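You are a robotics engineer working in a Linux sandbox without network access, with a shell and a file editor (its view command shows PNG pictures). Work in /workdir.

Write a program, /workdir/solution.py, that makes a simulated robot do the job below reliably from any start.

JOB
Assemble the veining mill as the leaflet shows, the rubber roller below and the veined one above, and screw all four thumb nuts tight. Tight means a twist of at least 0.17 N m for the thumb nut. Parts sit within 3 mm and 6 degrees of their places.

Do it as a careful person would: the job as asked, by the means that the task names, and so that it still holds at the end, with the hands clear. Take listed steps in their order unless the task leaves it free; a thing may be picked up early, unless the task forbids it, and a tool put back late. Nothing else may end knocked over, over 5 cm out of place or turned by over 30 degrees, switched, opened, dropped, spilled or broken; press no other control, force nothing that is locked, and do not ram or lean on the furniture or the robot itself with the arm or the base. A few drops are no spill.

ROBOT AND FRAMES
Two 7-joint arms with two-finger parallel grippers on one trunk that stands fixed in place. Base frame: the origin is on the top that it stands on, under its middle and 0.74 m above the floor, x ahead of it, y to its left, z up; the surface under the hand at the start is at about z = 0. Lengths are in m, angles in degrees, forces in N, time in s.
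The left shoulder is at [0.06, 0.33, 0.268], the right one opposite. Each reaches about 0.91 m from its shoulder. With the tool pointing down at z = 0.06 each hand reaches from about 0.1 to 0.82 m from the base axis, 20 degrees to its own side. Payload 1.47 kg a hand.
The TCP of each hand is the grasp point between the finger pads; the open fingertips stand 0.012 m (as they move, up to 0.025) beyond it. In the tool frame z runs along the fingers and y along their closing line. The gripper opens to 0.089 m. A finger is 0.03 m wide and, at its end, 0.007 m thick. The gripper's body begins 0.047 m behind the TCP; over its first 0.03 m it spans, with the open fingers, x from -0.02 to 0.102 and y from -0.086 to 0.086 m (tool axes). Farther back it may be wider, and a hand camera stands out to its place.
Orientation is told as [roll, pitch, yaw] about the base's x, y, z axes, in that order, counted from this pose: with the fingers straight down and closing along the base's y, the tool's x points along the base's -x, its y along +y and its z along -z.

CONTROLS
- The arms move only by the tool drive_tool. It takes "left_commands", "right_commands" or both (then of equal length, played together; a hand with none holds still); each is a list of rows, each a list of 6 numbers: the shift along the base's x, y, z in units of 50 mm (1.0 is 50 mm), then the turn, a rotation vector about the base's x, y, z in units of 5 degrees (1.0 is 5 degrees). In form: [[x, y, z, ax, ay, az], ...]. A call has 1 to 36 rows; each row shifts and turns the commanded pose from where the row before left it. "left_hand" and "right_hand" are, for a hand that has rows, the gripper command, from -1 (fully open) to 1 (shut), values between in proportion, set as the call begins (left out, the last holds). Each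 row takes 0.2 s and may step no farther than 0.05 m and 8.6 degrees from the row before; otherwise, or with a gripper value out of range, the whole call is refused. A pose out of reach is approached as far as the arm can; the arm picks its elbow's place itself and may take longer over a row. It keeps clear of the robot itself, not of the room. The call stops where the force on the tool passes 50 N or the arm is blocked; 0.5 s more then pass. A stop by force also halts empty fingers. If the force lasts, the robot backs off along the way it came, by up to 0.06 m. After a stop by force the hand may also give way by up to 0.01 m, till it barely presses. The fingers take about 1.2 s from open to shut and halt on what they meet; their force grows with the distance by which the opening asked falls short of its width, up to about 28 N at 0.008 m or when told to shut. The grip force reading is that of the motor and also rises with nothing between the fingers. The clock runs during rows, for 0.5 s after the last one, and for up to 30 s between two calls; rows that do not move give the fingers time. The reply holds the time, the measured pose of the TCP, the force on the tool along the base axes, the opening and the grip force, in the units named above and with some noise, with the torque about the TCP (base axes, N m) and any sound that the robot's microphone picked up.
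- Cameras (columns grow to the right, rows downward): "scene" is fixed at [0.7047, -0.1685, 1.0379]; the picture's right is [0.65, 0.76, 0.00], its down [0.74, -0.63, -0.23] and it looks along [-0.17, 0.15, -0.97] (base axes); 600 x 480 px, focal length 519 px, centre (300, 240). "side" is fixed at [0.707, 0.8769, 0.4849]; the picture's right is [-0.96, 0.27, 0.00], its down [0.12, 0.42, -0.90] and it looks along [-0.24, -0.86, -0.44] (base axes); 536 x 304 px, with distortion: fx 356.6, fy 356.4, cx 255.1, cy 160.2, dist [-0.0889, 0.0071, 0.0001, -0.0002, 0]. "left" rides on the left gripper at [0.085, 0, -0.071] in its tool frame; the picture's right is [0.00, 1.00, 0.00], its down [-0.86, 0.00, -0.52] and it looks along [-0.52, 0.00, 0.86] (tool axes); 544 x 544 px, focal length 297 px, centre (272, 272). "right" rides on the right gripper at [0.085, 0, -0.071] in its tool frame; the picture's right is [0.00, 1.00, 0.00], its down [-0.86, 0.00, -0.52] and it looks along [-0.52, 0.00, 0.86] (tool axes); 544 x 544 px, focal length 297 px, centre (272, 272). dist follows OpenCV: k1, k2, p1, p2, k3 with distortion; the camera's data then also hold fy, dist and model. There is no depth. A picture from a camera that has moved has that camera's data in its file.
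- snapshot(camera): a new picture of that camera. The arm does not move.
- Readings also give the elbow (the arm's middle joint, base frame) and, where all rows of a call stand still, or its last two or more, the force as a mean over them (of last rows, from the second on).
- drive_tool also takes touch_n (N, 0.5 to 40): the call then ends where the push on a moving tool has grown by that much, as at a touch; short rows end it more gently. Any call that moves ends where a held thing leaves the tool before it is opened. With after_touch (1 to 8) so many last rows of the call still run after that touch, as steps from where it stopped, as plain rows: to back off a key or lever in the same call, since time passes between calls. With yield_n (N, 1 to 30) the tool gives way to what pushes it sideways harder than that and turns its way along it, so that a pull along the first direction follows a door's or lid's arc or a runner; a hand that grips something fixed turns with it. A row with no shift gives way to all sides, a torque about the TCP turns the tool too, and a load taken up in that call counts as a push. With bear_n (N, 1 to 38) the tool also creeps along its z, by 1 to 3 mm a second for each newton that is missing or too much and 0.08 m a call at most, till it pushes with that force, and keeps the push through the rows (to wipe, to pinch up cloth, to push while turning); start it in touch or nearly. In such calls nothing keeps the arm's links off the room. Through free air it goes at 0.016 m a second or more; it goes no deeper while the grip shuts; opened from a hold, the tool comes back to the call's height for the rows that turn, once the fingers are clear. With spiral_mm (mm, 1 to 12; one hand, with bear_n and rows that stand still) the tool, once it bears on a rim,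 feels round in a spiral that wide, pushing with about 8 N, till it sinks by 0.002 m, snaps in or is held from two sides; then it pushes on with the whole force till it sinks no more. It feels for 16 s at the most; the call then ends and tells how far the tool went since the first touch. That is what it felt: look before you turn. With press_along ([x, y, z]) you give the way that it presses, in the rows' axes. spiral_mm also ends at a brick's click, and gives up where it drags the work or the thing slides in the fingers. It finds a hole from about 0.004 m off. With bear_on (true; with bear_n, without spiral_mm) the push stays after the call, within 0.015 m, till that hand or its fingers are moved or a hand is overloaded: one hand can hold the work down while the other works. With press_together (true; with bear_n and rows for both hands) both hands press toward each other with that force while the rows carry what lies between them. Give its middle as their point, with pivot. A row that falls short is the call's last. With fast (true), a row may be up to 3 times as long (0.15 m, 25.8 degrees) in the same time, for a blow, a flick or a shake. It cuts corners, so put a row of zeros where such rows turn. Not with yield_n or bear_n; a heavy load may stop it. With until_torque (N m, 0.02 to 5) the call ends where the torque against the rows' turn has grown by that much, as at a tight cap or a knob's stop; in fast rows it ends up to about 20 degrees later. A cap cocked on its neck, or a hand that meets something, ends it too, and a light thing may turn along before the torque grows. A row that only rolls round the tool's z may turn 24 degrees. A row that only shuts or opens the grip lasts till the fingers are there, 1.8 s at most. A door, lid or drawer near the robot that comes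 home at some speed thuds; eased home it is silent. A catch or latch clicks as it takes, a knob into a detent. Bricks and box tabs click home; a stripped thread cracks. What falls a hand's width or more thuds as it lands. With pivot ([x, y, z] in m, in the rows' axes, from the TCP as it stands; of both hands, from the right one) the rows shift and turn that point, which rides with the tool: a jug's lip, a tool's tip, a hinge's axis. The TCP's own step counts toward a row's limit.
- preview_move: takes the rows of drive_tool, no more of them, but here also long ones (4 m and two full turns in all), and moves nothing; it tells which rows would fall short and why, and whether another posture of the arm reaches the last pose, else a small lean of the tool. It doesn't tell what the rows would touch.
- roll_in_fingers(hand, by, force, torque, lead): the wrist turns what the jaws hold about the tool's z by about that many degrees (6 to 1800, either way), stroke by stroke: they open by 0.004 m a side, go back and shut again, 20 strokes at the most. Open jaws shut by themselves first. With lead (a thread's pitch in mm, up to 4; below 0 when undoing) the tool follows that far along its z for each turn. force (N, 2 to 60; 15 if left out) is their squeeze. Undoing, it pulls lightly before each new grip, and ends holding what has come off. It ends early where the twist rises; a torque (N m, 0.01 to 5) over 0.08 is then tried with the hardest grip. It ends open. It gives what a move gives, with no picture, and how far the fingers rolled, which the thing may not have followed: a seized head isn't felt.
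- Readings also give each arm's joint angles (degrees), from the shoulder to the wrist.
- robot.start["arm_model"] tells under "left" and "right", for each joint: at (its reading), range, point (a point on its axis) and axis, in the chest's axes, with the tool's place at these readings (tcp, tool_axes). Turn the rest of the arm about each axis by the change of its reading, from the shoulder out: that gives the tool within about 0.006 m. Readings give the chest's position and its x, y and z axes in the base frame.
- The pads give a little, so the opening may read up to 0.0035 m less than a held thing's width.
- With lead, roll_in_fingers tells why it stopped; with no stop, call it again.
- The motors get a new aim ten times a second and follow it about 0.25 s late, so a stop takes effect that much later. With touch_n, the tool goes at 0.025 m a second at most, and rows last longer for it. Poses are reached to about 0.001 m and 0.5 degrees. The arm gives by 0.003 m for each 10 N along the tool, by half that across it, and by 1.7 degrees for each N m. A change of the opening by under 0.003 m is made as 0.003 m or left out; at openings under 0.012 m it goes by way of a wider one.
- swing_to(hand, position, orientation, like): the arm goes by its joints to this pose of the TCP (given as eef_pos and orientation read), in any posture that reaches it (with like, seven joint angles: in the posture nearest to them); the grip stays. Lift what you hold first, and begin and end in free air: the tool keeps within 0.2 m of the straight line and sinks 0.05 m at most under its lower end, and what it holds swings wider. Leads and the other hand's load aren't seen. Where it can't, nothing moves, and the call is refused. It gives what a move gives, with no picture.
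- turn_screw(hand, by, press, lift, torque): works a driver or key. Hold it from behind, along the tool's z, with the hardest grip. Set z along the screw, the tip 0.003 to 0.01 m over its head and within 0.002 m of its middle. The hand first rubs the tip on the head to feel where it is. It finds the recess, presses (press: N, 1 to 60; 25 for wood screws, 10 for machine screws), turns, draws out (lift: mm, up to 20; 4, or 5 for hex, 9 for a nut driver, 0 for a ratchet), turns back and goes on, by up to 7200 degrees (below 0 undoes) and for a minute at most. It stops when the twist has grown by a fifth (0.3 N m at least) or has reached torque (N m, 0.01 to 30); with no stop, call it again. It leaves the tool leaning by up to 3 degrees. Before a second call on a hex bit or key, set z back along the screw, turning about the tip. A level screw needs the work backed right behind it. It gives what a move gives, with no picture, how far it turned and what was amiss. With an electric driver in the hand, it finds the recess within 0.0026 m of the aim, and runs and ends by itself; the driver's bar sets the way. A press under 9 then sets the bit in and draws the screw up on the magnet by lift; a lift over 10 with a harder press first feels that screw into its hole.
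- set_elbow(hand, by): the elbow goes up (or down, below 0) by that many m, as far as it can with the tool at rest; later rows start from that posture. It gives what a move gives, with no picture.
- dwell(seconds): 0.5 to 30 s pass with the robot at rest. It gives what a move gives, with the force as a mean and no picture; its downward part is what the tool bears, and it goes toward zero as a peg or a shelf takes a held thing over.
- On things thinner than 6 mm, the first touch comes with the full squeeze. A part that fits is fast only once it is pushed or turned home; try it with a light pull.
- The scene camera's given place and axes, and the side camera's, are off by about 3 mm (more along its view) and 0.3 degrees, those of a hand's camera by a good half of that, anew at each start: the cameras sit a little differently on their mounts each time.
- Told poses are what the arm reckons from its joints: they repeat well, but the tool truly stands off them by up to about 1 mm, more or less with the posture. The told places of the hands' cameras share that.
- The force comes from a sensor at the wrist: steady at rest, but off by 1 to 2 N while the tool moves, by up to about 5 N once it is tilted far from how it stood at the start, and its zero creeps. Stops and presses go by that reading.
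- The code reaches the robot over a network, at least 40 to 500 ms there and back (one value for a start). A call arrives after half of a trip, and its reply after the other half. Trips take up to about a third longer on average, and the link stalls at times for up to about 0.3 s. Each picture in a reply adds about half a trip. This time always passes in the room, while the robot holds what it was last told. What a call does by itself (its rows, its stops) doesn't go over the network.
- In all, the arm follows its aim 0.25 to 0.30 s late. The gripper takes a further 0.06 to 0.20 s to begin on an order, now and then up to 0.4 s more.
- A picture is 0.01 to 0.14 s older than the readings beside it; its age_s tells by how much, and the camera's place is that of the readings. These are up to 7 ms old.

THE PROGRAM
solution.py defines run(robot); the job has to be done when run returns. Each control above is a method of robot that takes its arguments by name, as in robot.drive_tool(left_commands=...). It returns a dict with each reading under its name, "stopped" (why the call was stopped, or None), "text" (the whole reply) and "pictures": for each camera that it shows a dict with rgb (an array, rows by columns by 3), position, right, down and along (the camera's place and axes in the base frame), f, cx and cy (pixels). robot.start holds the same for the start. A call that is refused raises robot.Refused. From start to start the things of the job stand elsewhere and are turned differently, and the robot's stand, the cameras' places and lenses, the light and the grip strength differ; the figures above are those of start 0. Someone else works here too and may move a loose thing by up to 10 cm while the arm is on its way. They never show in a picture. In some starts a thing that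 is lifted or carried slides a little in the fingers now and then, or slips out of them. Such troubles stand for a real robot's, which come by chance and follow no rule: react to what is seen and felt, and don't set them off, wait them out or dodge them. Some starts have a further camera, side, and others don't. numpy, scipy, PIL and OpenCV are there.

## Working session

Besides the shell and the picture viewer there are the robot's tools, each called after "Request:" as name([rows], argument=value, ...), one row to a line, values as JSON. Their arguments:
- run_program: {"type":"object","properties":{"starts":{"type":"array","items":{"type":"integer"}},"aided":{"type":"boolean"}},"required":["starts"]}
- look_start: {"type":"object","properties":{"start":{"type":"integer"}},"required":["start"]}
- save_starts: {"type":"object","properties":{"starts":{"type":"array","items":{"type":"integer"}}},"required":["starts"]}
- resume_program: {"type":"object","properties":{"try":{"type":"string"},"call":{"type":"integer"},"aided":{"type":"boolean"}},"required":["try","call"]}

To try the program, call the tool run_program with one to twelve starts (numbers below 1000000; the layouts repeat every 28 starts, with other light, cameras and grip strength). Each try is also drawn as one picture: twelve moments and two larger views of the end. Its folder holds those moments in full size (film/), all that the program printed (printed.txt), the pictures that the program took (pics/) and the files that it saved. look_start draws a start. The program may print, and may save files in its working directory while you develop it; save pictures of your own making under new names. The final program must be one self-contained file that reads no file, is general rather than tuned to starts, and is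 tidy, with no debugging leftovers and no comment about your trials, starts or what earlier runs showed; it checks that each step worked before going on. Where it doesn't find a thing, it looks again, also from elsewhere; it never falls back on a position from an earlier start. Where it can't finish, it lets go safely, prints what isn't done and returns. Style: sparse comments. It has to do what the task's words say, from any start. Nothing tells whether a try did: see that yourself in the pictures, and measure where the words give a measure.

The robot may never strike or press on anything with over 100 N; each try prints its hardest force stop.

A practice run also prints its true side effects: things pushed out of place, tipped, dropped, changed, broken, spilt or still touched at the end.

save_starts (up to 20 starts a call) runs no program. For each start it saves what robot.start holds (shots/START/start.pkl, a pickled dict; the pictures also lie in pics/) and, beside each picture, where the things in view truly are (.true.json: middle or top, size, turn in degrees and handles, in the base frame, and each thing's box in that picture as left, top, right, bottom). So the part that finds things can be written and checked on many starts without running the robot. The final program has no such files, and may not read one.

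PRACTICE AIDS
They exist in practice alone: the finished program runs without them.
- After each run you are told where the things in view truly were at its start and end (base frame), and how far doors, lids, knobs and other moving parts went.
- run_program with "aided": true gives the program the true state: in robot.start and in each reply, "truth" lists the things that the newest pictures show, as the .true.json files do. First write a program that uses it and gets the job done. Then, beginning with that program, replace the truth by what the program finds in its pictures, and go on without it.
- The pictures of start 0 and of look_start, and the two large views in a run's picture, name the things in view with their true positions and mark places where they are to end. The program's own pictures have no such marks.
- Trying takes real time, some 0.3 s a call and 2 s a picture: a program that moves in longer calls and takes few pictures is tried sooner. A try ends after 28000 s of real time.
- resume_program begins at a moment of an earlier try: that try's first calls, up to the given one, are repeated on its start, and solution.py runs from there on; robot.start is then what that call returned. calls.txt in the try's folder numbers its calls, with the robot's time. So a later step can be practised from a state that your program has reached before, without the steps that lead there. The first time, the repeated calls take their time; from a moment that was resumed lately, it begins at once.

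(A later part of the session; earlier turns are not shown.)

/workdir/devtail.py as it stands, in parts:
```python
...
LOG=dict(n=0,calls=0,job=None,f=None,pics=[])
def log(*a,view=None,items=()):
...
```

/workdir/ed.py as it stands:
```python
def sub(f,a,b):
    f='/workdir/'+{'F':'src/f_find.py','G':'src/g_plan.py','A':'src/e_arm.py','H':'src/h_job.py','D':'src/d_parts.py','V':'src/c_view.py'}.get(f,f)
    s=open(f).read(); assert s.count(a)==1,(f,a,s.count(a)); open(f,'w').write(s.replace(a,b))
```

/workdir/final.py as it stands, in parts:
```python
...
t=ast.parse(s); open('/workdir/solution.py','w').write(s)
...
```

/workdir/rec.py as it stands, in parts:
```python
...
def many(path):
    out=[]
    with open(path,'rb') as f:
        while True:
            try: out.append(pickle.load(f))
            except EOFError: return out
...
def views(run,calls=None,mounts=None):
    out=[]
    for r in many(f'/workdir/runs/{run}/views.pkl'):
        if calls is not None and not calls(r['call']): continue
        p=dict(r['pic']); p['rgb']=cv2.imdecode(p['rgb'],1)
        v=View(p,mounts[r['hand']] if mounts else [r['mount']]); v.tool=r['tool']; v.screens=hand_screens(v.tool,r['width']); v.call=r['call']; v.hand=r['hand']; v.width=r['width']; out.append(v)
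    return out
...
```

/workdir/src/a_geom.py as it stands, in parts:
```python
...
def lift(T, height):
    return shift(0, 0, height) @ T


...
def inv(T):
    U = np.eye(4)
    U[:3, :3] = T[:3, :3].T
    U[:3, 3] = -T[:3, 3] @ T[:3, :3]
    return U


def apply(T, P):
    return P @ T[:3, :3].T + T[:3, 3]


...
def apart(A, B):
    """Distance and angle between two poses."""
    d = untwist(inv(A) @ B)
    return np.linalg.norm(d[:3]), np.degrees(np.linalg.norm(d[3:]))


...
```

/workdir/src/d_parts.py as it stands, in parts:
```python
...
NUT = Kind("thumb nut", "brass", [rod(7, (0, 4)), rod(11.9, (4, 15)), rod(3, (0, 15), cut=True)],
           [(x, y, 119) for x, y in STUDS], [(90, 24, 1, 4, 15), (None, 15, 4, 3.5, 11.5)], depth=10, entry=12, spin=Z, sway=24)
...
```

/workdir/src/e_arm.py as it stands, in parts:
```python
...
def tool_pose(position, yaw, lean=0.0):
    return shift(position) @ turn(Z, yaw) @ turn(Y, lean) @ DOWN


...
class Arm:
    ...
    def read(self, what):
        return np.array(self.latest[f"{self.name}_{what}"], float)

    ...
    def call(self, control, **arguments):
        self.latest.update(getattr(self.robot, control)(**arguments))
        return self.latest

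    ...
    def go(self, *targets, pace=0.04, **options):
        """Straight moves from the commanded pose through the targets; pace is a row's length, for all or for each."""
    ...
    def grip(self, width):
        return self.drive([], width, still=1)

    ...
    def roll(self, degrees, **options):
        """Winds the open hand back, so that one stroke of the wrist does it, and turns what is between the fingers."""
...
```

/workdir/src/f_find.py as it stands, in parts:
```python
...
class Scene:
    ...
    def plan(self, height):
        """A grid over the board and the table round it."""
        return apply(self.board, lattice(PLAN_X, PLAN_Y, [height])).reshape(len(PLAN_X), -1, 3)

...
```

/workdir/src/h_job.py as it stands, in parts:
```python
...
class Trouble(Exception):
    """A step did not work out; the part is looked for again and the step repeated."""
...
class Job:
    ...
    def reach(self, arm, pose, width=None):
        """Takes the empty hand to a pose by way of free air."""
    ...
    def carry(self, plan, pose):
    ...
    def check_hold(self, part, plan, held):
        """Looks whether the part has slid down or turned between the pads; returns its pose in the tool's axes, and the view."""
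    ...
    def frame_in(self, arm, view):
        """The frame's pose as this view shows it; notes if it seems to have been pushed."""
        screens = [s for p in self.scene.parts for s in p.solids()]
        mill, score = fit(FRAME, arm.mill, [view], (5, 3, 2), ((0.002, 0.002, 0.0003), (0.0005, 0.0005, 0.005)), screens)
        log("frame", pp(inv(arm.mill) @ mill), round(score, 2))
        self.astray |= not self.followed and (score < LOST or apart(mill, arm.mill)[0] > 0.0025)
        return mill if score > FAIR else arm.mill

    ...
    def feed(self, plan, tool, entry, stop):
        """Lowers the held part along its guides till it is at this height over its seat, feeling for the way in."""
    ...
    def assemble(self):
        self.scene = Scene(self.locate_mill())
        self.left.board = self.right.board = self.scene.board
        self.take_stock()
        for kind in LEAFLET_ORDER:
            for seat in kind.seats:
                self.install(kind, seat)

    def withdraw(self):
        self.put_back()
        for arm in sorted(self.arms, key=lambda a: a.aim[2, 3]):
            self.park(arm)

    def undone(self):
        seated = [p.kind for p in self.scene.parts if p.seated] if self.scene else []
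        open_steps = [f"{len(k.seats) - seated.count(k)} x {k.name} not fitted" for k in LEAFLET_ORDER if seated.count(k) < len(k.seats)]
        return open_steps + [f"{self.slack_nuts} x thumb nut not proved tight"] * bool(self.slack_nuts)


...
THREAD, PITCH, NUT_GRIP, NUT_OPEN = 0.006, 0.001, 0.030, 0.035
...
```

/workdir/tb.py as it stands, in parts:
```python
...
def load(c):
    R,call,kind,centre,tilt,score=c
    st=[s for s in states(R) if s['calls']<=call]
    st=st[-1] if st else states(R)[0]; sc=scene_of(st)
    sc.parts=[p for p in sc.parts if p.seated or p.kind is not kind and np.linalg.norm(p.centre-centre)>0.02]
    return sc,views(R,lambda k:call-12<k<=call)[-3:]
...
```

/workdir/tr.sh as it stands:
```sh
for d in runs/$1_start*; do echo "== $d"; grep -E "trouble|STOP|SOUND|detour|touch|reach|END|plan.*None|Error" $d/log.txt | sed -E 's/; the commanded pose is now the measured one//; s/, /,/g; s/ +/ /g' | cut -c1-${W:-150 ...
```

```bash
cd /workdir; ls runs | awk -F_ '{print $1}' | uniq -c | tr '\n' ' '; echo; ls; grep -l -i -E "recheck|retest|again nut|proof" runs/0[0-2]*/printed.txt runs/0[0-2]*/log.txt 2>/dev/null | head; tail -25 runs/049_start174/calls.txt | cut -c1-260
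```

```text
      1 003       1 004       1 005       1 007       2 008       1 009      12 010       1 011       8 012       1 013       1 014       1 015       1 016       1 017       1 018       4 019       2 020      12 021       2 022       1 023       4 024       1 025       1 026       1 027       1 028       4 029       1 030       1 031       8 032       1 033       1 034       8 035       8 036       1 037       1 038       1 039       1 040       1 041      10 042      12 043       1 044       1 045       3 046      12 047       5 048      12 049 
bak
base.py
build.sh
calib.pkl
data.py
dev.py
devtail.py
drop.py
e1.py
ed.py
ev.py
exp.py
feel.py
final.py
geo.py
ih.py
ih2.py
ih3.py
lg.sh
m1.py
m2.py
m3.py
mount9L.pkl
mounts.pkl
o1.txt
o2.txt
pics
pj.py
probe1.py
quick.py
rc.py
rc2.py
rc3.py
rc4.py
rec.py
rt.py
runs
sc28.pkl
sc29.pkl
shots
sim.py
slips.py
solution.py
src
start0
t.py
t2.py
tb.py
tf.py
tools_truth.py
tp.py
tr.sh
v
runs/024_start21/log.txt
runs/024_start59/log.txt
runs/024_start63/log.txt
722 1794.0 s roll_in_fingers
723 1795.1 s drive_tool
724 1797.7 s drive_tool
725 1806.5 s roll_in_fingers
726 1807.5 s drive_tool
727 1810.2 s drive_tool
728 1819.1 s roll_in_fingers
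729 1820.2 s drive_tool
730 1822.8 s drive_tool
731 1831.9 s roll_in_fingers
732 1833.0 s drive_tool
733 1835.7 s drive_tool
734 1848.4 s roll_in_fingers
735 1849.5 s drive_tool
736 1850.5 s drive_tool
737 1863.8 s roll_in_fingers
738 1864.8 s drive_tool
739 1866.1 s drive_tool
740 1879.9 s roll_in_fingers
741 1881.5 s drive_tool
742 1882.7 s drive_tool
743 1884.0 s dwell
744 1884.3 s snapshot
745 1885.9 s drive_tool
746 1889.1 s swing_to
```

```bash
cd /workdir; grep -i -E "recheck|retest|again nut|proof" runs/024_start21/log.txt runs/024_start59/log.txt | cut -c1-220 | head -20; for r in 013 014 015 016 017 018 019 020 022 023 025 026 027 028; do for d in runs/${r}_*; do grep -l -i -E "second round|retight|torque=0\.1[789]" $d/solution.py 2>/dev/null; done; done | head; grep -h -i "twist" runs/01[3-8]*/printed.txt runs/01[3-8]*/log.txt 2>/dev/null | cut -c1-260 | head -30
```

```text
runs/024_start21/log.txt: 587 1196.8 proof the twist at the wrist rose to the torque asked for 1.0 2 
runs/024_start21/log.txt: 614 1414.6 proof the twist at the wrist rose to the torque asked for 16.0 2 
runs/024_start21/log.txt: 641 1626.1 proof the twist at the wrist rose to the torque asked for 1.0 2 
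runs/024_start21/log.txt: 679 1856.2 proof the twist at the wrist rose to the torque asked for 21.0 2 
runs/024_start59/log.txt: 443 1046.2 proof the twist at the wrist rose to the torque asked for 1.0 2 
runs/024_start59/log.txt: 470 1263.2 proof the twist at the wrist rose to the torque asked for 0.0 2 
runs/024_start59/log.txt: 506 1510.4 proof the twist at the wrist rose to the torque asked for 1.0 2 
runs/024_start59/log.txt: 544 1753.5 proof the twist at the wrist rose to the torque asked for 1.0 2 
{'stopped': 'the twist at the wrist rose to the torque asked for', 'clock': 756.8, 'left_eef_pos': [0.452, -0.0386, 0.1604], 'left_orientation': [0.9, 2.7, -34.1], 'left_ft_force': [-0.2, -0.4, 0.3], 'left_wrist_torque': [0.05, -0.06, 0.0], 'left_gripper_width
    ['fingers rolled: 20.0', 'strokes: 2', 'stopped: the twist at the wrist rose to the torque asked for']
 310  755.5 roll the twist at the wrist rose to the torque asked for 132.0 [-0.7, 1.1, -1.9, 0.2, -0.7, 158.7] 
 328  945.8 roll the twist at the wrist rose to the torque asked for 282.0 [0.5, 0.5, -1.2, -0.3, 0.6, -8.5] 
 360 1170.8 roll the twist at the wrist rose to the torque asked for 282.0 [12.7, 1.0, 0.3, -0.1, -0.0, -24.7] 
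 378 1359.9 roll the twist at the wrist rose to the torque asked for 283.0 [-0.5, 0.6, -0.1, 0.4, -0.1, -23.8] 
{'by': 30, 'torque': 0.25} the twist at the wrist rose to the torque asked for 0.0 2 1373.6
{'by': 30, 'torque': 0.25} the twist at the wrist rose to the torque asked for 0.0 2 1373.6
```

```bash
cd /workdir; cat > t.py <<'EOF'
from ed import sub
sub('H','''        """Lowers the held part along its guides till it is at this height over its seat, feeling for the way in."""''',
'''        """Lowers the held part along its guides to this height over its seat, feeling for the way in; says whether it got there."""''')
sub('H','''entry - 0.006):
                    return
''','''entry - 0.006):
                    return True
''')
sub('H','''        raise Trouble("the part does not go in")

''','''        return False

''')
sub('H','''        self.carry(plan, lift(plan.goal, kind.entry + 0.012 - fall))
        held, view = self.check_hold(part, plan, held)
        tool = self.frame_in(arm, view) @ place @ inv(held)
        if self.astray:
            raise Trouble("the frame is not where it was")
        if apart(tool, lift(plan.goal, -fall))[1] > 12:
            raise Trouble("the part has turned in the fingers")
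        self.feed(plan, tool, kind.entry, THREAD if kind is NUT else fall)
''','''        over = lift(plan.goal, kind.entry + 0.012 - fall)
        self.carry(plan, over)
        for _ in range(2):
            held, view = self.check_hold(part, plan, held)
            tool = self.frame_in(arm, view) @ place @ inv(held)
            if self.astray:
                raise Trouble("the frame is not where it was")
            if apart(tool, lift(plan.goal, -fall))[1] > 12:
                raise Trouble("the part has turned in the fingers")
            if self.feed(plan, tool, kind.entry, THREAD if kind is NUT else fall):
                break
            log("trouble stuck")
            arm.go(lift(arm.aim, over[2, 3] - arm.aim[2, 3]), over, pace=0.01)
        else:
            raise Trouble("the part does not go in")
''')
EOF
python t.py; python final.py; sed -n '/def insert/,/part.seated = True/p' src/h_job.py
cat > pj.py <<'EOF'

def nuts_truth(job,arm):
    L=arm.call('snapshot',camera=arm.name).get('truth'); L=L['things'] if isinstance(L,dict) else L
    return [(np.round(t['centre'],4).tolist(),t.get('turn',t.get('turn_deg',t))) for t in L if t['name']=='thumb nut']
def main(robot):
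    job=LOG['job']=Job(robot)
    try:
        job.assemble(); arm=job.left; log('ASSEMBLED')
        for seat in NUT.seats:
            nut=arm.mill@seat
            job.reach(arm,tool_pose(apply(nut,(NUT_GRIP+0.05)*Z),180),NUT_OPEN); a=nuts_truth(job,arm)
            arm.go(tool_pose(apply(nut,NUT_GRIP*Z),180)); r=arm.roll(70,torque=0.2); n=job.latest['fingers rolled']
            arm.grip(NUT_OPEN); arm.go(lift(arm.aim,0.05)); b=nuts_truth(job,arm)
            near=lambda L:[x for x in L if np.linalg.norm(np.subtract(x[0],nut[:3,3])[:2])<0.01]
            log('RECHECK',r[:30],n,near(a),near(b))
    finally: job.withdraw(); print('undone',job.undone()); log('END',job.undone(),time.process_time())
EOF
python - <<'EOF'
import json; d=json.load(open('/workdir/shots/1/pics/000_left.true.json')) if __import__('os').path.exists('/workdir/shots/1/pics/000_left.true.json') else None
print(str(d)[:500])
exec(open('/workdir/rec.py').read())
r=many('/workdir/runs/048_start7/views.pkl')[3]['truth']; print(type(r),str(r)[:400])
EOF
```

```text
long [] lines 1858 log []
    def insert(self, part, plan, held, seat):
        arm, kind = plan.arm, part.kind
        target = plan.goal @ plan.held
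        fall = target[2, 3] - (self.scene.mill @ seat)[2, 3]
        place = inv(self.scene.mill) @ lift(target, -fall)
        over = lift(plan.goal, kind.entry + 0.012 - fall)
        self.carry(plan, over)
        for _ in range(2):
            held, view = self.check_hold(part, plan, held)
            tool = self.frame_in(arm, view) @ place @ inv(held)
            if self.astray:
                raise Trouble("the frame is not where it was")
            if apart(tool, lift(plan.goal, -fall))[1] > 12:
                raise Trouble("the part has turned in the fingers")
            if self.feed(plan, tool, kind.entry, THREAD if kind is NUT else fall):
                break
            log("trouble stuck")
            arm.go(lift(arm.aim, over[2, 3] - arm.aim[2, 3]), over, pace=0.01)
        else:
            raise Trouble("the part does not go in")
        if kind is NUT:
            off = self.fasten(arm, part, place, inv(arm.mill) @ tool @ held)
        else:
            self.let_go(arm)
            off = self.check_seat(arm, part, place)
        if np.linalg.norm(off) > NEAR:
            part.inspected = True
            raise Trouble("the part is not in its place")
        part.seated = True
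{'time_s': 0.0, 'things': [{'name': 'feed plate', 'centre': [0.626, -0.137, 0.036], 'size': [0.058, 0.04, 0.053], 'yaw': -62.0, 'tilt': 0, 'foot_top_z': [0.009, 0.062]}, {'name': 'bottom bearing', 'centre': [0.619, 0.334, 0.022], 'size': [0.024, 0.036, 0.026], 'yaw': -180.0, 'tilt': 0, 'foot_top_z': [0.009, 0.035], 'box': [277, 305, 305, 330]}, {'name': 'middle bearing', 'centre': [0.523, 0.379, 0.03], 'size': [0.024, 0.036, 0.042], 'yaw': 65.0, 'tilt': 0, 'foot_top_z': [0.009, 0.051], 'box': [3
<class 'list'> [{'name': 'feed plate', 'centre': [0.626, -0.023, 0.036], 'size': [0.058, 0.04, 0.053], 'yaw': 104.0, 'tilt': 0, 'foot_top_z': [0.009, 0.062]}, {'name': 'bottom bearing', 'centre': [0.59, -0.123, 0.022], 'size': [0.024, 0.036, 0.026], 'yaw': -52.0, 'tilt': 0, 'foot_top_z': [0.009, 0.035]}, {'name': 'middle bearing', 'centre': [0.535, -0.021, 0.03], 'size': [0.024, 0.036, 0.042], 'yaw': 117.0, 'til
```

```bash
cd /workdir; sed -i "s/t.get('turn',t.get('turn_deg',t))/t['yaw']/" pj.py; cat src/*.py devtail.py pj.py > solution.py; rm -rf bak/src_050; cp -r src bak/src_050
```

```text
(no output)
```

Request:
run_program(starts=[186,187,188,189,190,191,192,193,194,195,196,197], aided=true)

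```text
start 186: the program ran to its end; ended at 2182 s after 926 calls; force stops 0; side effects: none; picture: runs/050_start186/film.png
truly, at the start (base frame, m): feed plate middle [0.617, -0.155, 0.036], turned 30.0 degrees; bottom bearing middle [0.594, 0.209, 0.022], turned -62.0 degrees; middle bearing middle [0.457, 0.403, 0.03], turned 115.0 degrees; top bearing middle [0.535, 0.098, 0.02], turned -54.0 degrees; spring pad middle [0.388, 0.413, 0.015], turned -108.0 degrees; yoke bar middle [0.547, 0.41, 0.014], turned 143.0 degrees; feed plate middle [0.623, 0.041, 0.036], turned -80.0 degrees; bottom bearing middle [0.536, 0.238, 0.022], turned -97.0 degrees; middle bearing middle [0.609, 0.41, 0.03], turned 154.0 degrees; top bearing middle [0.506, 0.308, 0.02], turned -121.0 degrees; spring pad middle [0.315, 0.056, 0.015], turned -45.0 degrees; yoke bar middle [0.384, 0.213, 0.014], turned 24.0 degrees; rubber roller middle [0.491, -0.233, 0.029], turned -160.0 degrees; veined roller middle [0.338, -0.301, 0.033], turned 72.0 degrees; thumb nut middle [0.649, 0.337, 0.013], turned -90.0 degrees; thumb nut middle [0.297, 0.36, 0.017], turned -91.0 degrees
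truly, at the end (base frame, m): feed plate middle [0.468, 0.02, 0.05], turned -90.0 degrees; bottom bearing middle [0.424, -0.038, 0.036], turned -90.0 degrees; middle bearing middle [0.425, 0.078, 0.07], turned 90.0 degrees; top bearing middle [0.424, 0.078, 0.102], turned -90.0 degrees; spring pad middle [0.424, 0.078, 0.112], turned -155.0 degrees; yoke bar middle [0.424, 0.077, 0.123], turned 90.0 degrees; feed plate middle [0.381, 0.02, 0.05], turned 90.0 degrees; bottom bearing middle [0.425, 0.078, 0.036], turned -90.0 degrees; middle bearing middle [0.424, -0.038, 0.07], turned 90.0 degrees; top bearing middle [0.424, -0.038, 0.102], turned -90.0 degrees; spring pad middle [0.424, -0.038, 0.112], turned 0.0 degrees; yoke bar middle [0.424, -0.038, 0.123], turned -90.0 degrees; rubber roller middle [0.425, 0.02, 0.049], turned -90.0 degrees; veined roller middle [0.425, 0.033, 0.091], turned 90.0 degrees; thumb nut middle [0.399, 0.078, 0.135], turned 90.0 degrees; thumb nut middle [0.451, 0.078, 0.135], turned -168.0 degrees
undone []

start 187: the program ran to its end; ended at 1802 s after 785 calls; force stops 0; side effects: none; picture: runs/050_start187/film.png
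truly, at the start (base frame, m): feed plate middle [0.612, -0.343, 0.036], turned -128.0 degrees; bottom bearing middle [0.513, 0.13, 0.022], turned 1.0 degrees; middle bearing middle [0.346, 0.133, 0.03], turned 39.0 degrees; top bearing middle [0.625, 0.219, 0.02], turned -18.0 degrees; spring pad middle [0.324, -0.083, 0.015], turned -87.0 degrees; yoke bar middle [0.286, 0.326, 0.014], turned -6.0 degrees; feed plate middle [0.557, 0.254, 0.036], turned 58.0 degrees; bottom bearing middle [0.603, 0.389, 0.019], turned 169.0 degrees; middle bearing middle [0.408, 0.143, 0.03], turned 140.0 degrees; top bearing middle [0.489, 0.342, 0.02], turned 176.0 degrees; spring pad middle [0.618, 0.088, 0.015], turned 9.0 degrees; yoke bar middle [0.566, 0.319, 0.014], turned -89.0 degrees; rubber roller middle [0.599, -0.161, 0.029], turned 118.0 degrees; veined roller middle [0.367, -0.324, 0.033], turned -3.0 degrees; thumb nut middle [0.488, 0.232, 0.017], turned 93.0 degrees; thumb nut middle [0.313, 0.229, 0.017], turned 179.0 degrees
truly, at the end (base frame, m): feed plate middle [0.381, -0.03, 0.05], turned -90.0 degrees; bottom bearing middle [0.425, 0.028, 0.036], turned -90.0 degrees; middle bearing middle [0.425, 0.028, 0.07], turned 90.0 degrees; top bearing middle [0.425, -0.088, 0.102], turned -90.0 degrees; spring pad middle [0.424, 0.028, 0.112], turned -150.0 degrees; yoke bar middle [0.425, 0.028, 0.123], turned -90.0 degrees; feed plate middle [0.468, -0.03, 0.05], turned 90.0 degrees; bottom bearing middle [0.424, -0.088, 0.036], turned 90.0 degrees; middle bearing middle [0.425, -0.088, 0.07], turned 90.0 degrees; top bearing middle [0.425, 0.028, 0.102], turned 90.0 degrees; spring pad middle [0.424, -0.088, 0.112], turned -81.0 degrees; yoke bar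 middle [0.424, -0.088, 0.123], turned -90.0 degrees; rubber roller middle [0.424, -0.03, 0.049], turned 90.0 degrees; veined roller middle [0.425, -0.017, 0.091], turned 90.0 degrees; thumb nut middle [0.451, 0.028, 0.135], turned -19.0 degrees; thumb nut middle [0.45, -0.088, 0.135], turned 170.0 degrees
undone []

start 188: the program ran to its end; ended at 1778 s after 778 calls; force stops 0; side effects: none; picture: runs/050_start188/film.png
truly, at the start (base frame, m): feed plate middle [0.625, -0.057, 0.036], turned -114.0 degrees; bottom bearing middle [0.405, 0.303, 0.022], turned -11.0 degrees; middle bearing middle [0.569, 0.438, 0.026], turned -164.0 degrees; top bearing middle [0.516, -0.105, 0.02], turned 106.0 degrees; spring pad middle [0.572, 0.132, 0.015], turned -12.0 degrees; yoke bar middle [0.474, 0.241, 0.014], turned 25.0 degrees; feed plate middle [0.623, 0.045, 0.036], turned 134.0 degrees; bottom bearing middle [0.295, 0.291, 0.022], turned -106.0 degrees; middle bearing middle [0.587, 0.323, 0.03], turned -15.0 degrees; top bearing middle [0.413, 0.143, 0.02], turned -117.0 degrees; spring pad middle [0.6, 0.367, 0.015], turned -111.0 degrees; yoke bar middle [0.385, 0.433, 0.013], turned 164.0 degrees; rubber roller middle [0.483, -0.273, 0.029], turned 65.0 degrees; veined roller middle [0.359, -0.191, 0.033], turned -84.0 degrees; thumb nut middle [0.552, 0.261, 0.017], turned 26.0 degrees; thumb nut middle [0.49, 0.345, 0.017], turned 147.0 degrees
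truly, at the end (base frame, m): feed plate middle [0.381, 0.02, 0.05], turned -90.0 degrees; bottom bearing middle [0.424, -0.038, 0.036], turned -90.0 degrees; middle bearing middle [0.425, 0.078, 0.07], turned -90.0 degrees; top bearing middle [0.424, -0.038, 0.102], turned 90.0 degrees; spring pad middle [0.425, 0.078, 0.112], turned -24.0 degrees; yoke bar middle [0.424, -0.038, 0.123], turned -90.0 degrees; feed plate middle [0.469, 0.02, 0.05], turned -90.0 degrees; bottom bearing middle [0.425, 0.078, 0.036], turned -90.0 degrees; middle bearing middle [0.424, -0.038, 0.07], turned 90.0 degrees; top bearing middle [0.425, 0.078, 0.102], turned -90.0 degrees; spring pad middle [0.424, -0.038, 0.112], turned 168.0 degrees; yoke bar middle [0.425, 0.077, 0.123], turned 90.0 degrees; rubber roller middle [0.424, 0.02, 0.049], turned -90.0 degrees; veined roller middle [0.424, 0.033, 0.091], turned 90.0 degrees; thumb nut middle [0.399, -0.038, 0.135], turned -53.0 degrees; thumb nut middle [0.451, -0.038, 0.135], turned 28.0 degrees
undone []

start 189: the program ran to its end; ended at 2173 s after 867 calls; force stops 0; side effects: none; picture: runs/050_start189/film.png
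truly, at the start (base frame, m): feed plate middle [0.541, -0.056, 0.036], turned 125.0 degrees; bottom bearing middle [0.382, -0.103, 0.022], turned -132.0 degrees; middle bearing middle [0.615, 0.055, 0.03], turned -34.0 degrees; top bearing middle [0.658, 0.373, 0.012], turned -143.0 degrees; spring pad middle [0.536, 0.383, 0.015], turned 150.0 degrees; yoke bar middle [0.289, 0.311, 0.014], turned 4.0 degrees; feed plate middle [0.544, 0.116, 0.036], turned 68.0 degrees; bottom bearing middle [0.642, -0.022, 0.02], turned -139.0 degrees; middle bearing middle [0.443, 0.365, 0.03], turned -174.0 degrees; top bearing middle [0.323, -0.027, 0.02], turned -164.0 degrees; spring pad middle [0.354, 0.13, 0.015], turned -23.0 degrees; yoke bar middle [0.483, 0.228, 0.014], turned 98.0 degrees; rubber roller middle [0.581, -0.245, 0.029], turned 166.0 degrees; veined roller middle [0.365, -0.262, 0.033], turned -167.0 degrees; thumb nut middle [0.327, 0.219, 0.017], turned 51.0 degrees; thumb nut middle [0.552, 0.313, 0.017], turned 102.0 degrees
truly, at the end (base frame, m): feed plate middle [0.381, 0.02, 0.05], turned 90.0 degrees; bottom bearing middle [0.425, -0.038, 0.036], turned -90.0 degrees; middle bearing middle [0.425, 0.078, 0.07], turned 90.0 degrees; top bearing middle [0.425, 0.078, 0.102], turned -90.0 degrees; spring pad middle [0.424, 0.078, 0.112], turned 103.0 degrees; yoke bar middle [0.425, 0.078, 0.123], turned 90.0 degrees; feed plate middle [0.468, 0.02, 0.05], turned 90.0 degrees; bottom bearing middle [0.425, 0.078, 0.036], turned -90.0 degrees; middle bearing middle [0.425, -0.038, 0.07], turned -90.0 degrees; top bearing middle [0.424, -0.038, 0.102], turned -90.0 degrees; spring pad middle [0.424, -0.038, 0.112], turned -126.0 degrees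; yoke bar middle [0.425, -0.037, 0.123], turned 90.0 degrees; rubber roller middle [0.424, 0.02, 0.049], turned 90.0 degrees; veined roller middle [0.425, 0.033, 0.091], turned 90.0 degrees; thumb nut middle [0.451, -0.038, 0.135], turned 44.0 degrees; thumb nut middle [0.399, -0.038, 0.135], turned 120.0 degrees
undone []

start 190: the program ran to its end; ended at 1830 s after 833 calls; force stops 0; side effects: none; picture: runs/050_start190/film.png
truly, at the start (base frame, m): feed plate middle [0.334, -0.195, 0.036], turned 56.0 degrees; bottom bearing middle [0.633, 0.061, 0.022], turned -62.0 degrees; middle bearing middle [0.633, -0.023, 0.03], turned 21.0 degrees; top bearing middle [0.562, 0.296, 0.02], turned 38.0 degrees; spring pad middle [0.635, 0.141, 0.015], turned -11.0 degrees; yoke bar middle [0.612, 0.442, 0.009], turned -79.0 degrees; feed plate middle [0.405, 0.2, 0.036], turned 53.0 degrees; bottom bearing middle [0.482, 0.445, 0.017], turned 73.0 degrees; middle bearing middle [0.634, 0.279, 0.03], turned -55.0 degrees; top bearing middle [0.277, 0.304, 0.017], turned 109.0 degrees; spring pad middle [0.307, 0.409, 0.015], turned -123.0 degrees; yoke bar middle [0.449, 0.324, 0.014], turned -102.0 degrees; rubber roller middle [0.553, -0.144, 0.029], turned -31.0 degrees; veined roller middle [0.415, -0.234, 0.043], turned 90.0 degrees; thumb nut middle [0.567, 0.129, 0.017], turned 91.0 degrees; thumb nut middle [0.497, 0.132, 0.017], turned 96.0 degrees
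truly, at the end (base frame, m): feed plate middle [0.468, 0.02, 0.05], turned -90.0 degrees; bottom bearing middle [0.425, 0.078, 0.036], turned -90.0 degrees; middle bearing middle [0.424, -0.038, 0.07], turned 90.0 degrees; top bearing middle [0.424, -0.038, 0.102], turned 90.0 degrees; spring pad middle [0.423, -0.038, 0.112], turned -3.0 degrees; yoke bar middle [0.425, 0.078, 0.123], turned 90.0 degrees; feed plate middle [0.38, 0.02, 0.05], turned 90.0 degrees; bottom bearing middle [0.424, -0.038, 0.036], turned -90.0 degrees; middle bearing middle [0.424, 0.078, 0.07], turned -90.0 degrees; top bearing middle [0.424, 0.078, 0.102], turned 90.0 degrees; spring pad middle [0.424, 0.078, 0.112], turned -169.0 degrees; yoke bar middle [0.423, -0.037, 0.123], turned -91.0 degrees; rubber roller middle [0.424, 0.021, 0.049], turned 89.0 degrees; veined roller middle [0.424, 0.033, 0.091], turned 90.0 degrees; thumb nut middle [0.45, -0.038, 0.135], turned 26.0 degrees; thumb nut middle [0.398, 0.078, 0.135], turned 59.0 degrees
undone []

start 191: the program ran to its end; ended at 1948 s after 816 calls; force stops 0; side effects: none; picture: runs/050_start191/film.png
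truly, at the start (base frame, m): feed plate middle [0.623, -0.259, 0.036], turned -110.0 degrees; bottom bearing middle [0.484, 0.218, 0.022], turned 138.0 degrees; middle bearing middle [0.297, 0.24, 0.03], turned -61.0 degrees; top bearing middle [0.325, -0.138, 0.02], turned -7.0 degrees; spring pad middle [0.327, 0.01, 0.015], turned 127.0 degrees; yoke bar middle [0.397, 0.182, 0.014], turned 99.0 degrees; feed plate middle [0.554, -0.154, 0.036], turned 132.0 degrees; bottom bearing middle [0.47, 0.39, 0.019], turned 0.0 degrees; middle bearing middle [0.626, 0.06, 0.03], turned -13.0 degrees; top bearing middle [0.47, 0.167, 0.02], turned -86.0 degrees; spring pad middle [0.525, -0.035, 0.015], turned 27.0 degrees; yoke bar middle [0.452, 0.305, 0.014], turned 160.0 degrees; rubber roller middle [0.535, -0.295, 0.033], turned 90.0 degrees; veined roller middle [0.415, -0.284, 0.043], turned 90.0 degrees; thumb nut middle [0.403, 0.232, 0.017], turned -153.0 degrees; thumb nut middle [0.277, 0.291, 0.011], turned -176.0 degrees
truly, at the end (base frame, m): feed plate middle [0.469, -0.03, 0.05], turned -90.0 degrees; bottom bearing middle [0.425, -0.088, 0.036], turned 90.0 degrees; middle bearing middle [0.425, 0.028, 0.07], turned -90.0 degrees; top bearing middle [0.425, 0.028, 0.102], turned -90.0 degrees; spring pad middle [0.425, 0.028, 0.112], turned 180.0 degrees; yoke bar middle [0.425, 0.028, 0.123], turned 90.0 degrees; feed plate middle [0.381, -0.03, 0.05], turned 90.0 degrees; bottom bearing middle [0.425, 0.028, 0.036], turned -90.0 degrees; middle bearing middle [0.425, -0.088, 0.07], turned 90.0 degrees; top bearing middle [0.424, -0.088, 0.102], turned -90.0 degrees; spring pad middle [0.424, -0.088, 0.112], turned 46.0 degrees; yoke bar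 middle [0.425, -0.088, 0.123], turned 90.0 degrees; rubber roller middle [0.424, -0.029, 0.049], turned 90.0 degrees; veined roller middle [0.424, -0.018, 0.091], turned 90.0 degrees; thumb nut middle [0.451, -0.088, 0.135], turned -154.0 degrees; thumb nut middle [0.399, 0.028, 0.135], turned 139.0 degrees
undone []

start 192: the program ran to its end; ended at 2039 s after 821 calls; force stops 0; side effects: none; picture: runs/050_start192/film.png
truly, at the start (base frame, m): feed plate middle [0.632, -0.129, 0.036], turned -82.0 degrees; bottom bearing middle [0.514, -0.116, 0.022], turned -75.0 degrees; middle bearing middle [0.643, 0.353, 0.026], turned 54.0 degrees; top bearing middle [0.355, 0.36, 0.02], turned -177.0 degrees; spring pad middle [0.65, 0.127, 0.008], turned 12.0 degrees; yoke bar middle [0.437, 0.279, 0.014], turned 62.0 degrees; feed plate middle [0.613, 0.256, 0.036], turned 139.0 degrees; bottom bearing middle [0.555, 0.409, 0.022], turned -119.0 degrees; middle bearing middle [0.427, 0.394, 0.03], turned 153.0 degrees; top bearing middle [0.503, 0.149, 0.02], turned 158.0 degrees; spring pad middle [0.551, 0.312, 0.015], turned 122.0 degrees; yoke bar middle [0.283, 0.408, 0.013], turned 131.0 degrees; rubber roller middle [0.601, -0.26, 0.029], turned -125.0 degrees; veined roller middle [0.45, -0.297, 0.033], turned -88.0 degrees; thumb nut middle [0.31, 0.294, 0.017], turned 77.0 degrees; thumb nut middle [0.621, 0.047, 0.017], turned 173.0 degrees
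truly, at the end (base frame, m): feed plate middle [0.38, 0.02, 0.05], turned -90.0 degrees; bottom bearing middle [0.424, -0.038, 0.036], turned -90.0 degrees; middle bearing middle [0.424, -0.038, 0.07], turned 90.0 degrees; top bearing middle [0.424, -0.038, 0.102], turned 90.0 degrees; spring pad middle [0.424, 0.078, 0.112], turned 103.0 degrees; yoke bar middle [0.424, -0.038, 0.123], turned 90.0 degrees; feed plate middle [0.468, 0.02, 0.05], turned 90.0 degrees; bottom bearing middle [0.425, 0.078, 0.036], turned 90.0 degrees; middle bearing middle [0.425, 0.078, 0.07], turned 90.0 degrees; top bearing middle [0.424, 0.078, 0.102], turned 90.0 degrees; spring pad middle [0.424, -0.038, 0.112], turned 129.0 degrees; yoke bar middle [0.424, 0.077, 0.123], turned 90.0 degrees; rubber roller middle [0.424, 0.019, 0.049], turned 90.0 degrees; veined roller middle [0.425, 0.032, 0.091], turned 90.0 degrees; thumb nut middle [0.45, -0.038, 0.135], turned -22.0 degrees; thumb nut middle [0.399, 0.078, 0.135], turned 130.0 degrees
undone []

start 193: the program ran to its end; ended at 2228 s after 972 calls; force stops 0; side effects: none; picture: runs/050_start193/film.png
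truly, at the start (base frame, m): feed plate middle [0.617, -0.019, 0.036], turned -7.0 degrees; bottom bearing middle [0.505, -0.106, 0.022], turned 43.0 degrees; middle bearing middle [0.521, 0.005, 0.03], turned 175.0 degrees; top bearing middle [0.388, 0.161, 0.02], turned -64.0 degrees; spring pad middle [0.578, 0.289, 0.015], turned 3.0 degrees; yoke bar middle [0.535, 0.285, 0.014], turned 0.0 degrees; feed plate middle [0.575, -0.124, 0.036], turned -142.0 degrees; bottom bearing middle [0.395, 0.254, 0.022], turned 3.0 degrees; middle bearing middle [0.611, 0.18, 0.03], turned 165.0 degrees; top bearing middle [0.346, 0.273, 0.02], turned 70.0 degrees; spring pad middle [0.433, 0.313, 0.015], turned 100.0 degrees; yoke bar middle [0.477, 0.397, 0.014], turned 16.0 degrees; rubber roller middle [0.603, -0.305, 0.029], turned 97.0 degrees; veined roller middle [0.415, -0.234, 0.043], turned 90.0 degrees; thumb nut middle [0.475, 0.157, 0.017], turned 61.0 degrees; thumb nut middle [0.606, 0.354, 0.017], turned -120.0 degrees
truly, at the end (base frame, m): feed plate middle [0.468, 0.02, 0.05], turned -90.0 degrees; bottom bearing middle [0.424, 0.078, 0.036], turned 90.0 degrees; middle bearing middle [0.425, 0.078, 0.07], turned 90.0 degrees; top bearing middle [0.425, 0.078, 0.102], turned -90.0 degrees; spring pad middle [0.424, -0.037, 0.112], turned 35.0 degrees; yoke bar middle [0.425, -0.037, 0.123], turned 90.0 degrees; feed plate middle [0.381, 0.02, 0.05], turned -90.0 degrees; bottom bearing middle [0.424, -0.038, 0.036], turned -90.0 degrees; middle bearing middle [0.424, -0.038, 0.07], turned -90.0 degrees; top bearing middle [0.424, -0.038, 0.102], turned 90.0 degrees; spring pad middle [0.425, 0.078, 0.112], turned 67.0 degrees; yoke bar middle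 [0.425, 0.079, 0.123], turned 90.0 degrees; rubber roller middle [0.425, 0.02, 0.049], turned -90.0 degrees; veined roller middle [0.425, 0.033, 0.091], turned 90.0 degrees; thumb nut middle [0.398, -0.038, 0.135], turned 22.0 degrees; thumb nut middle [0.45, -0.038, 0.135], turned -167.0 degrees
undone []

start 194: the program ran to its end; ended at 1885 s after 772 calls; force stops 0; side effects: none; picture: runs/050_start194/film.png
truly, at the start (base frame, m): feed plate middle [0.618, -0.013, 0.036], turned -142.0 degrees; bottom bearing middle [0.486, 0.253, 0.022], turned 147.0 degrees; middle bearing middle [0.563, 0.308, 0.03], turned -139.0 degrees; top bearing middle [0.532, 0.11, 0.02], turned 149.0 degrees; spring pad middle [0.454, -0.122, 0.015], turned -140.0 degrees; yoke bar middle [0.529, 0.412, 0.014], turned 162.0 degrees; feed plate middle [0.607, 0.102, 0.036], turned 28.0 degrees; bottom bearing middle [0.495, 0.183, 0.022], turned 159.0 degrees; middle bearing middle [0.421, 0.256, 0.03], turned -106.0 degrees; top bearing middle [0.342, 0.371, 0.02], turned -130.0 degrees; spring pad middle [0.45, 0.132, 0.015], turned -78.0 degrees; yoke bar middle [0.429, 0.364, 0.014], turned -105.0 degrees; rubber roller middle [0.603, -0.166, 0.029], turned 68.0 degrees; veined roller middle [0.363, -0.172, 0.033], turned -113.0 degrees; thumb nut middle [0.623, 0.38, 0.017], turned -122.0 degrees; thumb nut middle [0.645, 0.319, 0.009], turned -174.0 degrees
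truly, at the end (base frame, m): feed plate middle [0.468, 0.02, 0.05], turned -90.0 degrees; bottom bearing middle [0.424, -0.038, 0.036], turned 90.0 degrees; middle bearing middle [0.424, 0.078, 0.07], turned 90.0 degrees; top bearing middle [0.424, -0.038, 0.102], turned 90.0 degrees; spring pad middle [0.424, 0.078, 0.112], turned 104.0 degrees; yoke bar middle [0.424, 0.078, 0.123], turned -90.0 degrees; feed plate middle [0.381, 0.02, 0.05], turned 90.0 degrees; bottom bearing middle [0.424, 0.078, 0.036], turned 90.0 degrees; middle bearing middle [0.424, -0.038, 0.07], turned -90.0 degrees; top bearing middle [0.424, 0.078, 0.102], turned -90.0 degrees; spring pad middle [0.425, -0.038, 0.112], turned -134.0 degrees; yoke bar middle [0.424, -0.039, 0.123], turned -90.0 degrees; rubber roller middle [0.425, 0.021, 0.049], turned -90.0 degrees; veined roller middle [0.425, 0.033, 0.091], turned 90.0 degrees; thumb nut middle [0.398, -0.038, 0.135], turned -174.0 degrees; thumb nut middle [0.45, -0.038, 0.135], turned 160.0 degrees
undone []

start 195: the program ran to its end; ended at 2186 s after 880 calls; force stops 0; side effects: none; picture: runs/050_start195/film.png
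truly, at the start (base frame, m): feed plate middle [0.598, -0.234, 0.036], turned -87.0 degrees; bottom bearing middle [0.543, 0.452, 0.012], turned -110.0 degrees; middle bearing middle [0.383, 0.212, 0.03], turned 46.0 degrees; top bearing middle [0.528, -0.09, 0.02], turned 172.0 degrees; spring pad middle [0.526, 0.01, 0.015], turned -113.0 degrees; yoke bar middle [0.307, 0.364, 0.014], turned -5.0 degrees; feed plate middle [0.536, 0.237, 0.036], turned -122.0 degrees; bottom bearing middle [0.547, 0.149, 0.022], turned -77.0 degrees; middle bearing middle [0.618, 0.292, 0.03], turned 23.0 degrees; top bearing middle [0.615, 0.221, 0.02], turned -81.0 degrees; spring pad middle [0.327, 0.085, 0.015], turned -147.0 degrees; yoke bar middle [0.435, 0.416, 0.014], turned 140.0 degrees; rubber roller middle [0.562, -0.369, 0.029], turned -13.0 degrees; veined roller middle [0.392, -0.249, 0.033], turned -2.0 degrees; thumb nut middle [0.606, 0.15, 0.017], turned -150.0 degrees; thumb nut middle [0.399, 0.152, 0.017], turned 140.0 degrees
truly, at the end (base frame, m): feed plate middle [0.469, 0.02, 0.05], turned -90.0 degrees; bottom bearing middle [0.425, 0.078, 0.036], turned 90.0 degrees; middle bearing middle [0.425, 0.079, 0.07], turned 90.0 degrees; top bearing middle [0.425, 0.079, 0.102], turned -90.0 degrees; spring pad middle [0.425, -0.038, 0.112], turned -86.0 degrees; yoke bar middle [0.425, 0.078, 0.123], turned -90.0 degrees; feed plate middle [0.381, 0.02, 0.05], turned 90.0 degrees; bottom bearing middle [0.425, -0.037, 0.036], turned -90.0 degrees; middle bearing middle [0.424, -0.037, 0.07], turned -90.0 degrees; top bearing middle [0.425, -0.038, 0.102], turned -90.0 degrees; spring pad middle [0.425, 0.078, 0.112], turned -91.0 degrees; yoke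 bar middle [0.425, -0.038, 0.123], turned 90.0 degrees; rubber roller middle [0.424, 0.02, 0.049], turned 90.0 degrees; veined roller middle [0.425, 0.033, 0.091], turned 90.0 degrees; thumb nut middle [0.399, -0.038, 0.135], turned 157.0 degrees; thumb nut middle [0.451, 0.078, 0.135], turned 137.0 degrees
undone []

start 196: the program ran to its end; ended at 1974 s after 748 calls; force stops 0; side effects: none; picture: runs/050_start196/film.png
truly, at the start (base frame, m): feed plate middle [0.475, -0.294, 0.036], turned 54.0 degrees; bottom bearing middle [0.613, 0.19, 0.022], turned -36.0 degrees; middle bearing middle [0.368, 0.407, 0.03], turned 125.0 degrees; top bearing middle [0.327, 0.062, 0.02], turned 36.0 degrees; spring pad middle [0.522, 0.117, 0.015], turned -145.0 degrees; yoke bar middle [0.634, 0.345, 0.014], turned -22.0 degrees; feed plate middle [0.602, 0.082, 0.036], turned 34.0 degrees; bottom bearing middle [0.56, 0.425, 0.022], turned 114.0 degrees; middle bearing middle [0.393, 0.202, 0.03], turned 99.0 degrees; top bearing middle [0.321, 0.198, 0.02], turned -13.0 degrees; spring pad middle [0.292, 0.318, 0.015], turned 29.0 degrees; yoke bar middle [0.433, 0.385, 0.014], turned 36.0 degrees; rubber roller middle [0.478, -0.129, 0.029], turned -4.0 degrees; veined roller middle [0.622, -0.225, 0.033], turned 103.0 degrees; thumb nut middle [0.579, 0.34, 0.017], turned 158.0 degrees; thumb nut middle [0.311, 0.366, 0.017], turned -17.0 degrees
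truly, at the end (base frame, m): feed plate middle [0.469, 0.02, 0.05], turned 90.0 degrees; bottom bearing middle [0.425, 0.078, 0.036], turned -90.0 degrees; middle bearing middle [0.425, 0.078, 0.07], turned 90.0 degrees; top bearing middle [0.424, -0.038, 0.102], turned 90.0 degrees; spring pad middle [0.425, 0.078, 0.112], turned -157.0 degrees; yoke bar middle [0.424, -0.038, 0.123], turned -91.0 degrees; feed plate middle [0.381, 0.02, 0.05], turned 90.0 degrees; bottom bearing middle [0.425, -0.038, 0.036], turned 90.0 degrees; middle bearing middle [0.425, -0.038, 0.07], turned 90.0 degrees; top bearing middle [0.425, 0.078, 0.102], turned -90.0 degrees; spring pad middle [0.424, -0.038, 0.112], turned 13.0 degrees; yoke bar middle [0.425, 0.077, 0.123], turned -90.0 degrees; rubber roller middle [0.425, 0.02, 0.049], turned -90.0 degrees; veined roller middle [0.424, 0.033, 0.091], turned 90.0 degrees; thumb nut middle [0.399, 0.078, 0.135], turned 55.0 degrees; thumb nut middle [0.451, -0.038, 0.135], turned -142.0 degrees
undone []

start 197: the program ran to its end; ended at 2109 s after 956 calls; force stops 0; side effects: none; picture: runs/050_start197/film.png
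truly, at the start (base frame, m): feed plate middle [0.626, -0.137, 0.036], turned -62.0 degrees; bottom bearing middle [0.619, 0.334, 0.022], turned -180.0 degrees; middle bearing middle [0.523, 0.379, 0.03], turned 65.0 degrees; top bearing middle [0.346, 0.434, 0.017], turned -150.0 degrees; spring pad middle [0.382, 0.352, 0.015], turned -80.0 degrees; yoke bar middle [0.518, 0.048, 0.014], turned 172.0 degrees; feed plate middle [0.355, 0.265, 0.036], turned 115.0 degrees; bottom bearing middle [0.278, 0.266, 0.02], turned 136.0 degrees; middle bearing middle [0.275, 0.339, 0.026], turned 67.0 degrees; top bearing middle [0.611, 0.219, 0.02], turned 171.0 degrees; spring pad middle [0.451, 0.339, 0.015], turned 101.0 degrees; yoke bar middle [0.298, 0.437, 0.012], turned -12.0 degrees; rubber roller middle [0.535, -0.245, 0.033], turned 90.0 degrees; veined roller middle [0.373, -0.303, 0.033], turned 99.0 degrees; thumb nut middle [0.455, 0.444, 0.012], turned 176.0 degrees; thumb nut middle [0.645, 0.038, 0.009], turned 35.0 degrees
truly, at the end (base frame, m): feed plate middle [0.469, 0.02, 0.05], turned -90.0 degrees; bottom bearing middle [0.425, -0.038, 0.036], turned 90.0 degrees; middle bearing middle [0.425, -0.038, 0.07], turned 90.0 degrees; top bearing middle [0.425, 0.078, 0.102], turned 90.0 degrees; spring pad middle [0.425, 0.078, 0.112], turned -111.0 degrees; yoke bar middle [0.424, -0.038, 0.123], turned -90.0 degrees; feed plate middle [0.381, 0.02, 0.05], turned 90.0 degrees; bottom bearing middle [0.426, 0.078, 0.036], turned 90.0 degrees; middle bearing middle [0.426, 0.078, 0.07], turned 90.0 degrees; top bearing middle [0.425, -0.038, 0.102], turned 90.0 degrees; spring pad middle [0.424, -0.038, 0.112], turned 136.0 degrees; yoke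 bar middle [0.426, 0.078, 0.123], turned -90.0 degrees; rubber roller middle [0.425, 0.02, 0.049], turned 90.0 degrees; veined roller middle [0.425, 0.033, 0.091], turned 90.0 degrees; thumb nut middle [0.451, 0.078, 0.135], turned 139.0 degrees; thumb nut middle [0.399, -0.038, 0.135], turned 8.0 degrees
undone []
```

```bash
cd /workdir; for d in runs/050_*; do echo $d; grep RECHECK $d/log.txt | sed -E 's/^ *[0-9]+ +[0-9.]+ RECHECK the twist at the wrist rose to/ twist/; s/\[[-0-9., ]+, (0\.1[0-9]+)\]/z\1/g' | tr '\n' '|' ; echo; done; W=130 sh tr.sh 050 | grep -v "held thing left" | uniq -f2 -c | head -70
```

```text
runs/050_start186
 twist 1.0 [] [] | twist 17.0 [] [] | twist 21.0 [(z0.135, -168.0)] [(z0.135, -168.0)] | twist 1.0 [(z0.135, 90.0)] [(z0.135, 90.0)] |
runs/050_start187
 twist 0.0 [(z0.135, 171.0)] [(z0.135, 170.0)] | twist 2.0 [] [] | twist 17.0 [(z0.135, -19.0)] [(z0.135, -19.0)] | twist 21.0 [] [] |
runs/050_start188
 twist 0.0 [(z0.135, 28.0)] [(z0.135, 28.0)] | twist 2.0 [(z0.135, -53.0)] [(z0.135, -53.0)] | twist 1.0 [] [] | twist 0.0 [] [] |
runs/050_start189
 twist 1.0 [(z0.135, 45.0)] [(z0.135, 44.0)] | twist 17.0 [(z0.135, 120.0)] [(z0.135, 120.0)] | twist 1.0 [] [] | twist 0.0 [] [] |
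runs/050_start190
 twist 22.0 [(z0.135, 27.0)] [(z0.135, 26.0)] | twist 1.0 [] [] | twist 2.0 [] [] | twist 1.0 [(z0.135, 60.0)] [(z0.135, 59.0)] |
runs/050_start191
 twist 0.0 [(z0.135, -154.0)] [(z0.135, -154.0)] | twist 1.0 [] [] | twist 17.0 [] [] | twist 1.0 [(z0.135, 139.0)] [(z0.135, 139.0)] |
runs/050_start192
 twist 1.0 [(z0.135, -21.0)] [(z0.135, -22.0)] | twist 17.0 [] [] | twist 1.0 [] [] | twist 20.0 [(z0.135, 130.0)] [(z0.135, 130.0)] |
runs/050_start193
 twist 1.0 [(z0.135, -166.0)] [(z0.135, -167.0)] | twist 22.0 [(z0.135, 22.0)] [(z0.135, 22.0)] | twist 17.0 [] [] | twist 1.0 [] [] |
runs/050_start194
 twist 10.0 [(z0.135, 161.0)] [(z0.135, 160.0)] | twist 1.0 [(z0.135, -174.0)] [(z0.135, -174.0)] | twist 20.0 [] [] | twist 9.0 [] [] |
runs/050_start195
 twist 1.0 [] [] | twist 1.0 [(z0.135, 157.0)] [(z0.135, 157.0)] | twist 17.0 [(z0.135, 137.0)] [(z0.135, 137.0)] | twist 1.0 [] [] |
runs/050_start196
 twist 2.0 [(z0.135, -142.0)] [(z0.135, -142.0)] | twist 1.0 [] [] | twist 16.0 [] [] | twist 1.0 [(z0.135, 55.0)] [(z0.135, 55.0)] |
runs/050_start197
 twist 1.0 [] [] | twist 1.0 [(z0.135, 9.0)] [(z0.135, 8.0)] | twist 1.0 [(z0.135, 139.0)] [(z0.135, 139.0)] | twist 0.0 [] [] |
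      1 == runs/050_start186
      3  90 153.4 trouble the part slipped out 
      1  291 568.2 trouble the part is not where it was 
      1  611 1260.2 SOUND ['heard: thud'] 
      2  611 1260.2 trouble the part slipped out 
      1  926 2182.2 END [] 217.895243883 
      1 == runs/050_start187
      2  329 573.4 trouble the part slipped out 
      1  785 1802.1 END [] 146.725259216 
      1 == runs/050_start188
      1  187 317.8 trouble the part is not where it was 
      1  778 1778.0 END [] 161.8397595 
      1 == runs/050_start189
      1  197 389.8 trouble the part is not where it was 
      2  309 615.4 plan top bearing False None 
      1  359 726.6 detour top bearing 4 ('left',2.0,[655.1,373.8,36.1,179.9,0.5,-14.6],[24.4,0.0,8.0,0.0,-90.0,0.0],[442.0,359.9,45.4,180.
      1  867 2172.7 END [] 213.44073892 
      1 == runs/050_start190
      1  223 368.8 trouble the part is not where it was 
      1  833 1830.3 END [] 201.967673639 
      1 == runs/050_start191
      1  309 578.6 trouble the fingers missed the part 
      1  816 1947.9 END [] 154.546025278 
      1 == runs/050_start192
      1  187 366.7 trouble the part slipped out 
      1  227 442.7 trouble the part is not where it was 
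      1  821 2038.4 END [] 256.447635733 
      1 == runs/050_start193
      1  198 352.1 trouble the part is not where it was 
      1  284 522.6 trouble the part slipped out 
      1  307 590.1 SOUND ['heard: thud'] 
      2  307 590.1 trouble the part slipped out 
      1  972 2228.1 END [] 402.820841439 
      1 == runs/050_start194
      1  195 345.7 trouble the part is not where it was 
      1  368 683.0 SOUND ['heard: thud'] 
      1  369 683.7 trouble the part slipped out 
      1  772 1884.8 END [] 125.085031526 
      1 == runs/050_start195
      2  210 445.2 trouble the part is not where it was 
      1  319 680.5 STOP straightened left [118.9,14.5,-123.9,126.7,13.5,62.3,77.8] 
      1  880 2185.5 END [] 379.012309053 
      1 == runs/050_start196
      1  186 373.7 trouble the part is not where it was 
      1  748 1973.5 END [] 131.941666936 
      1 == runs/050_start197
      1  956 2109.1 END [] 251.953514998 
```

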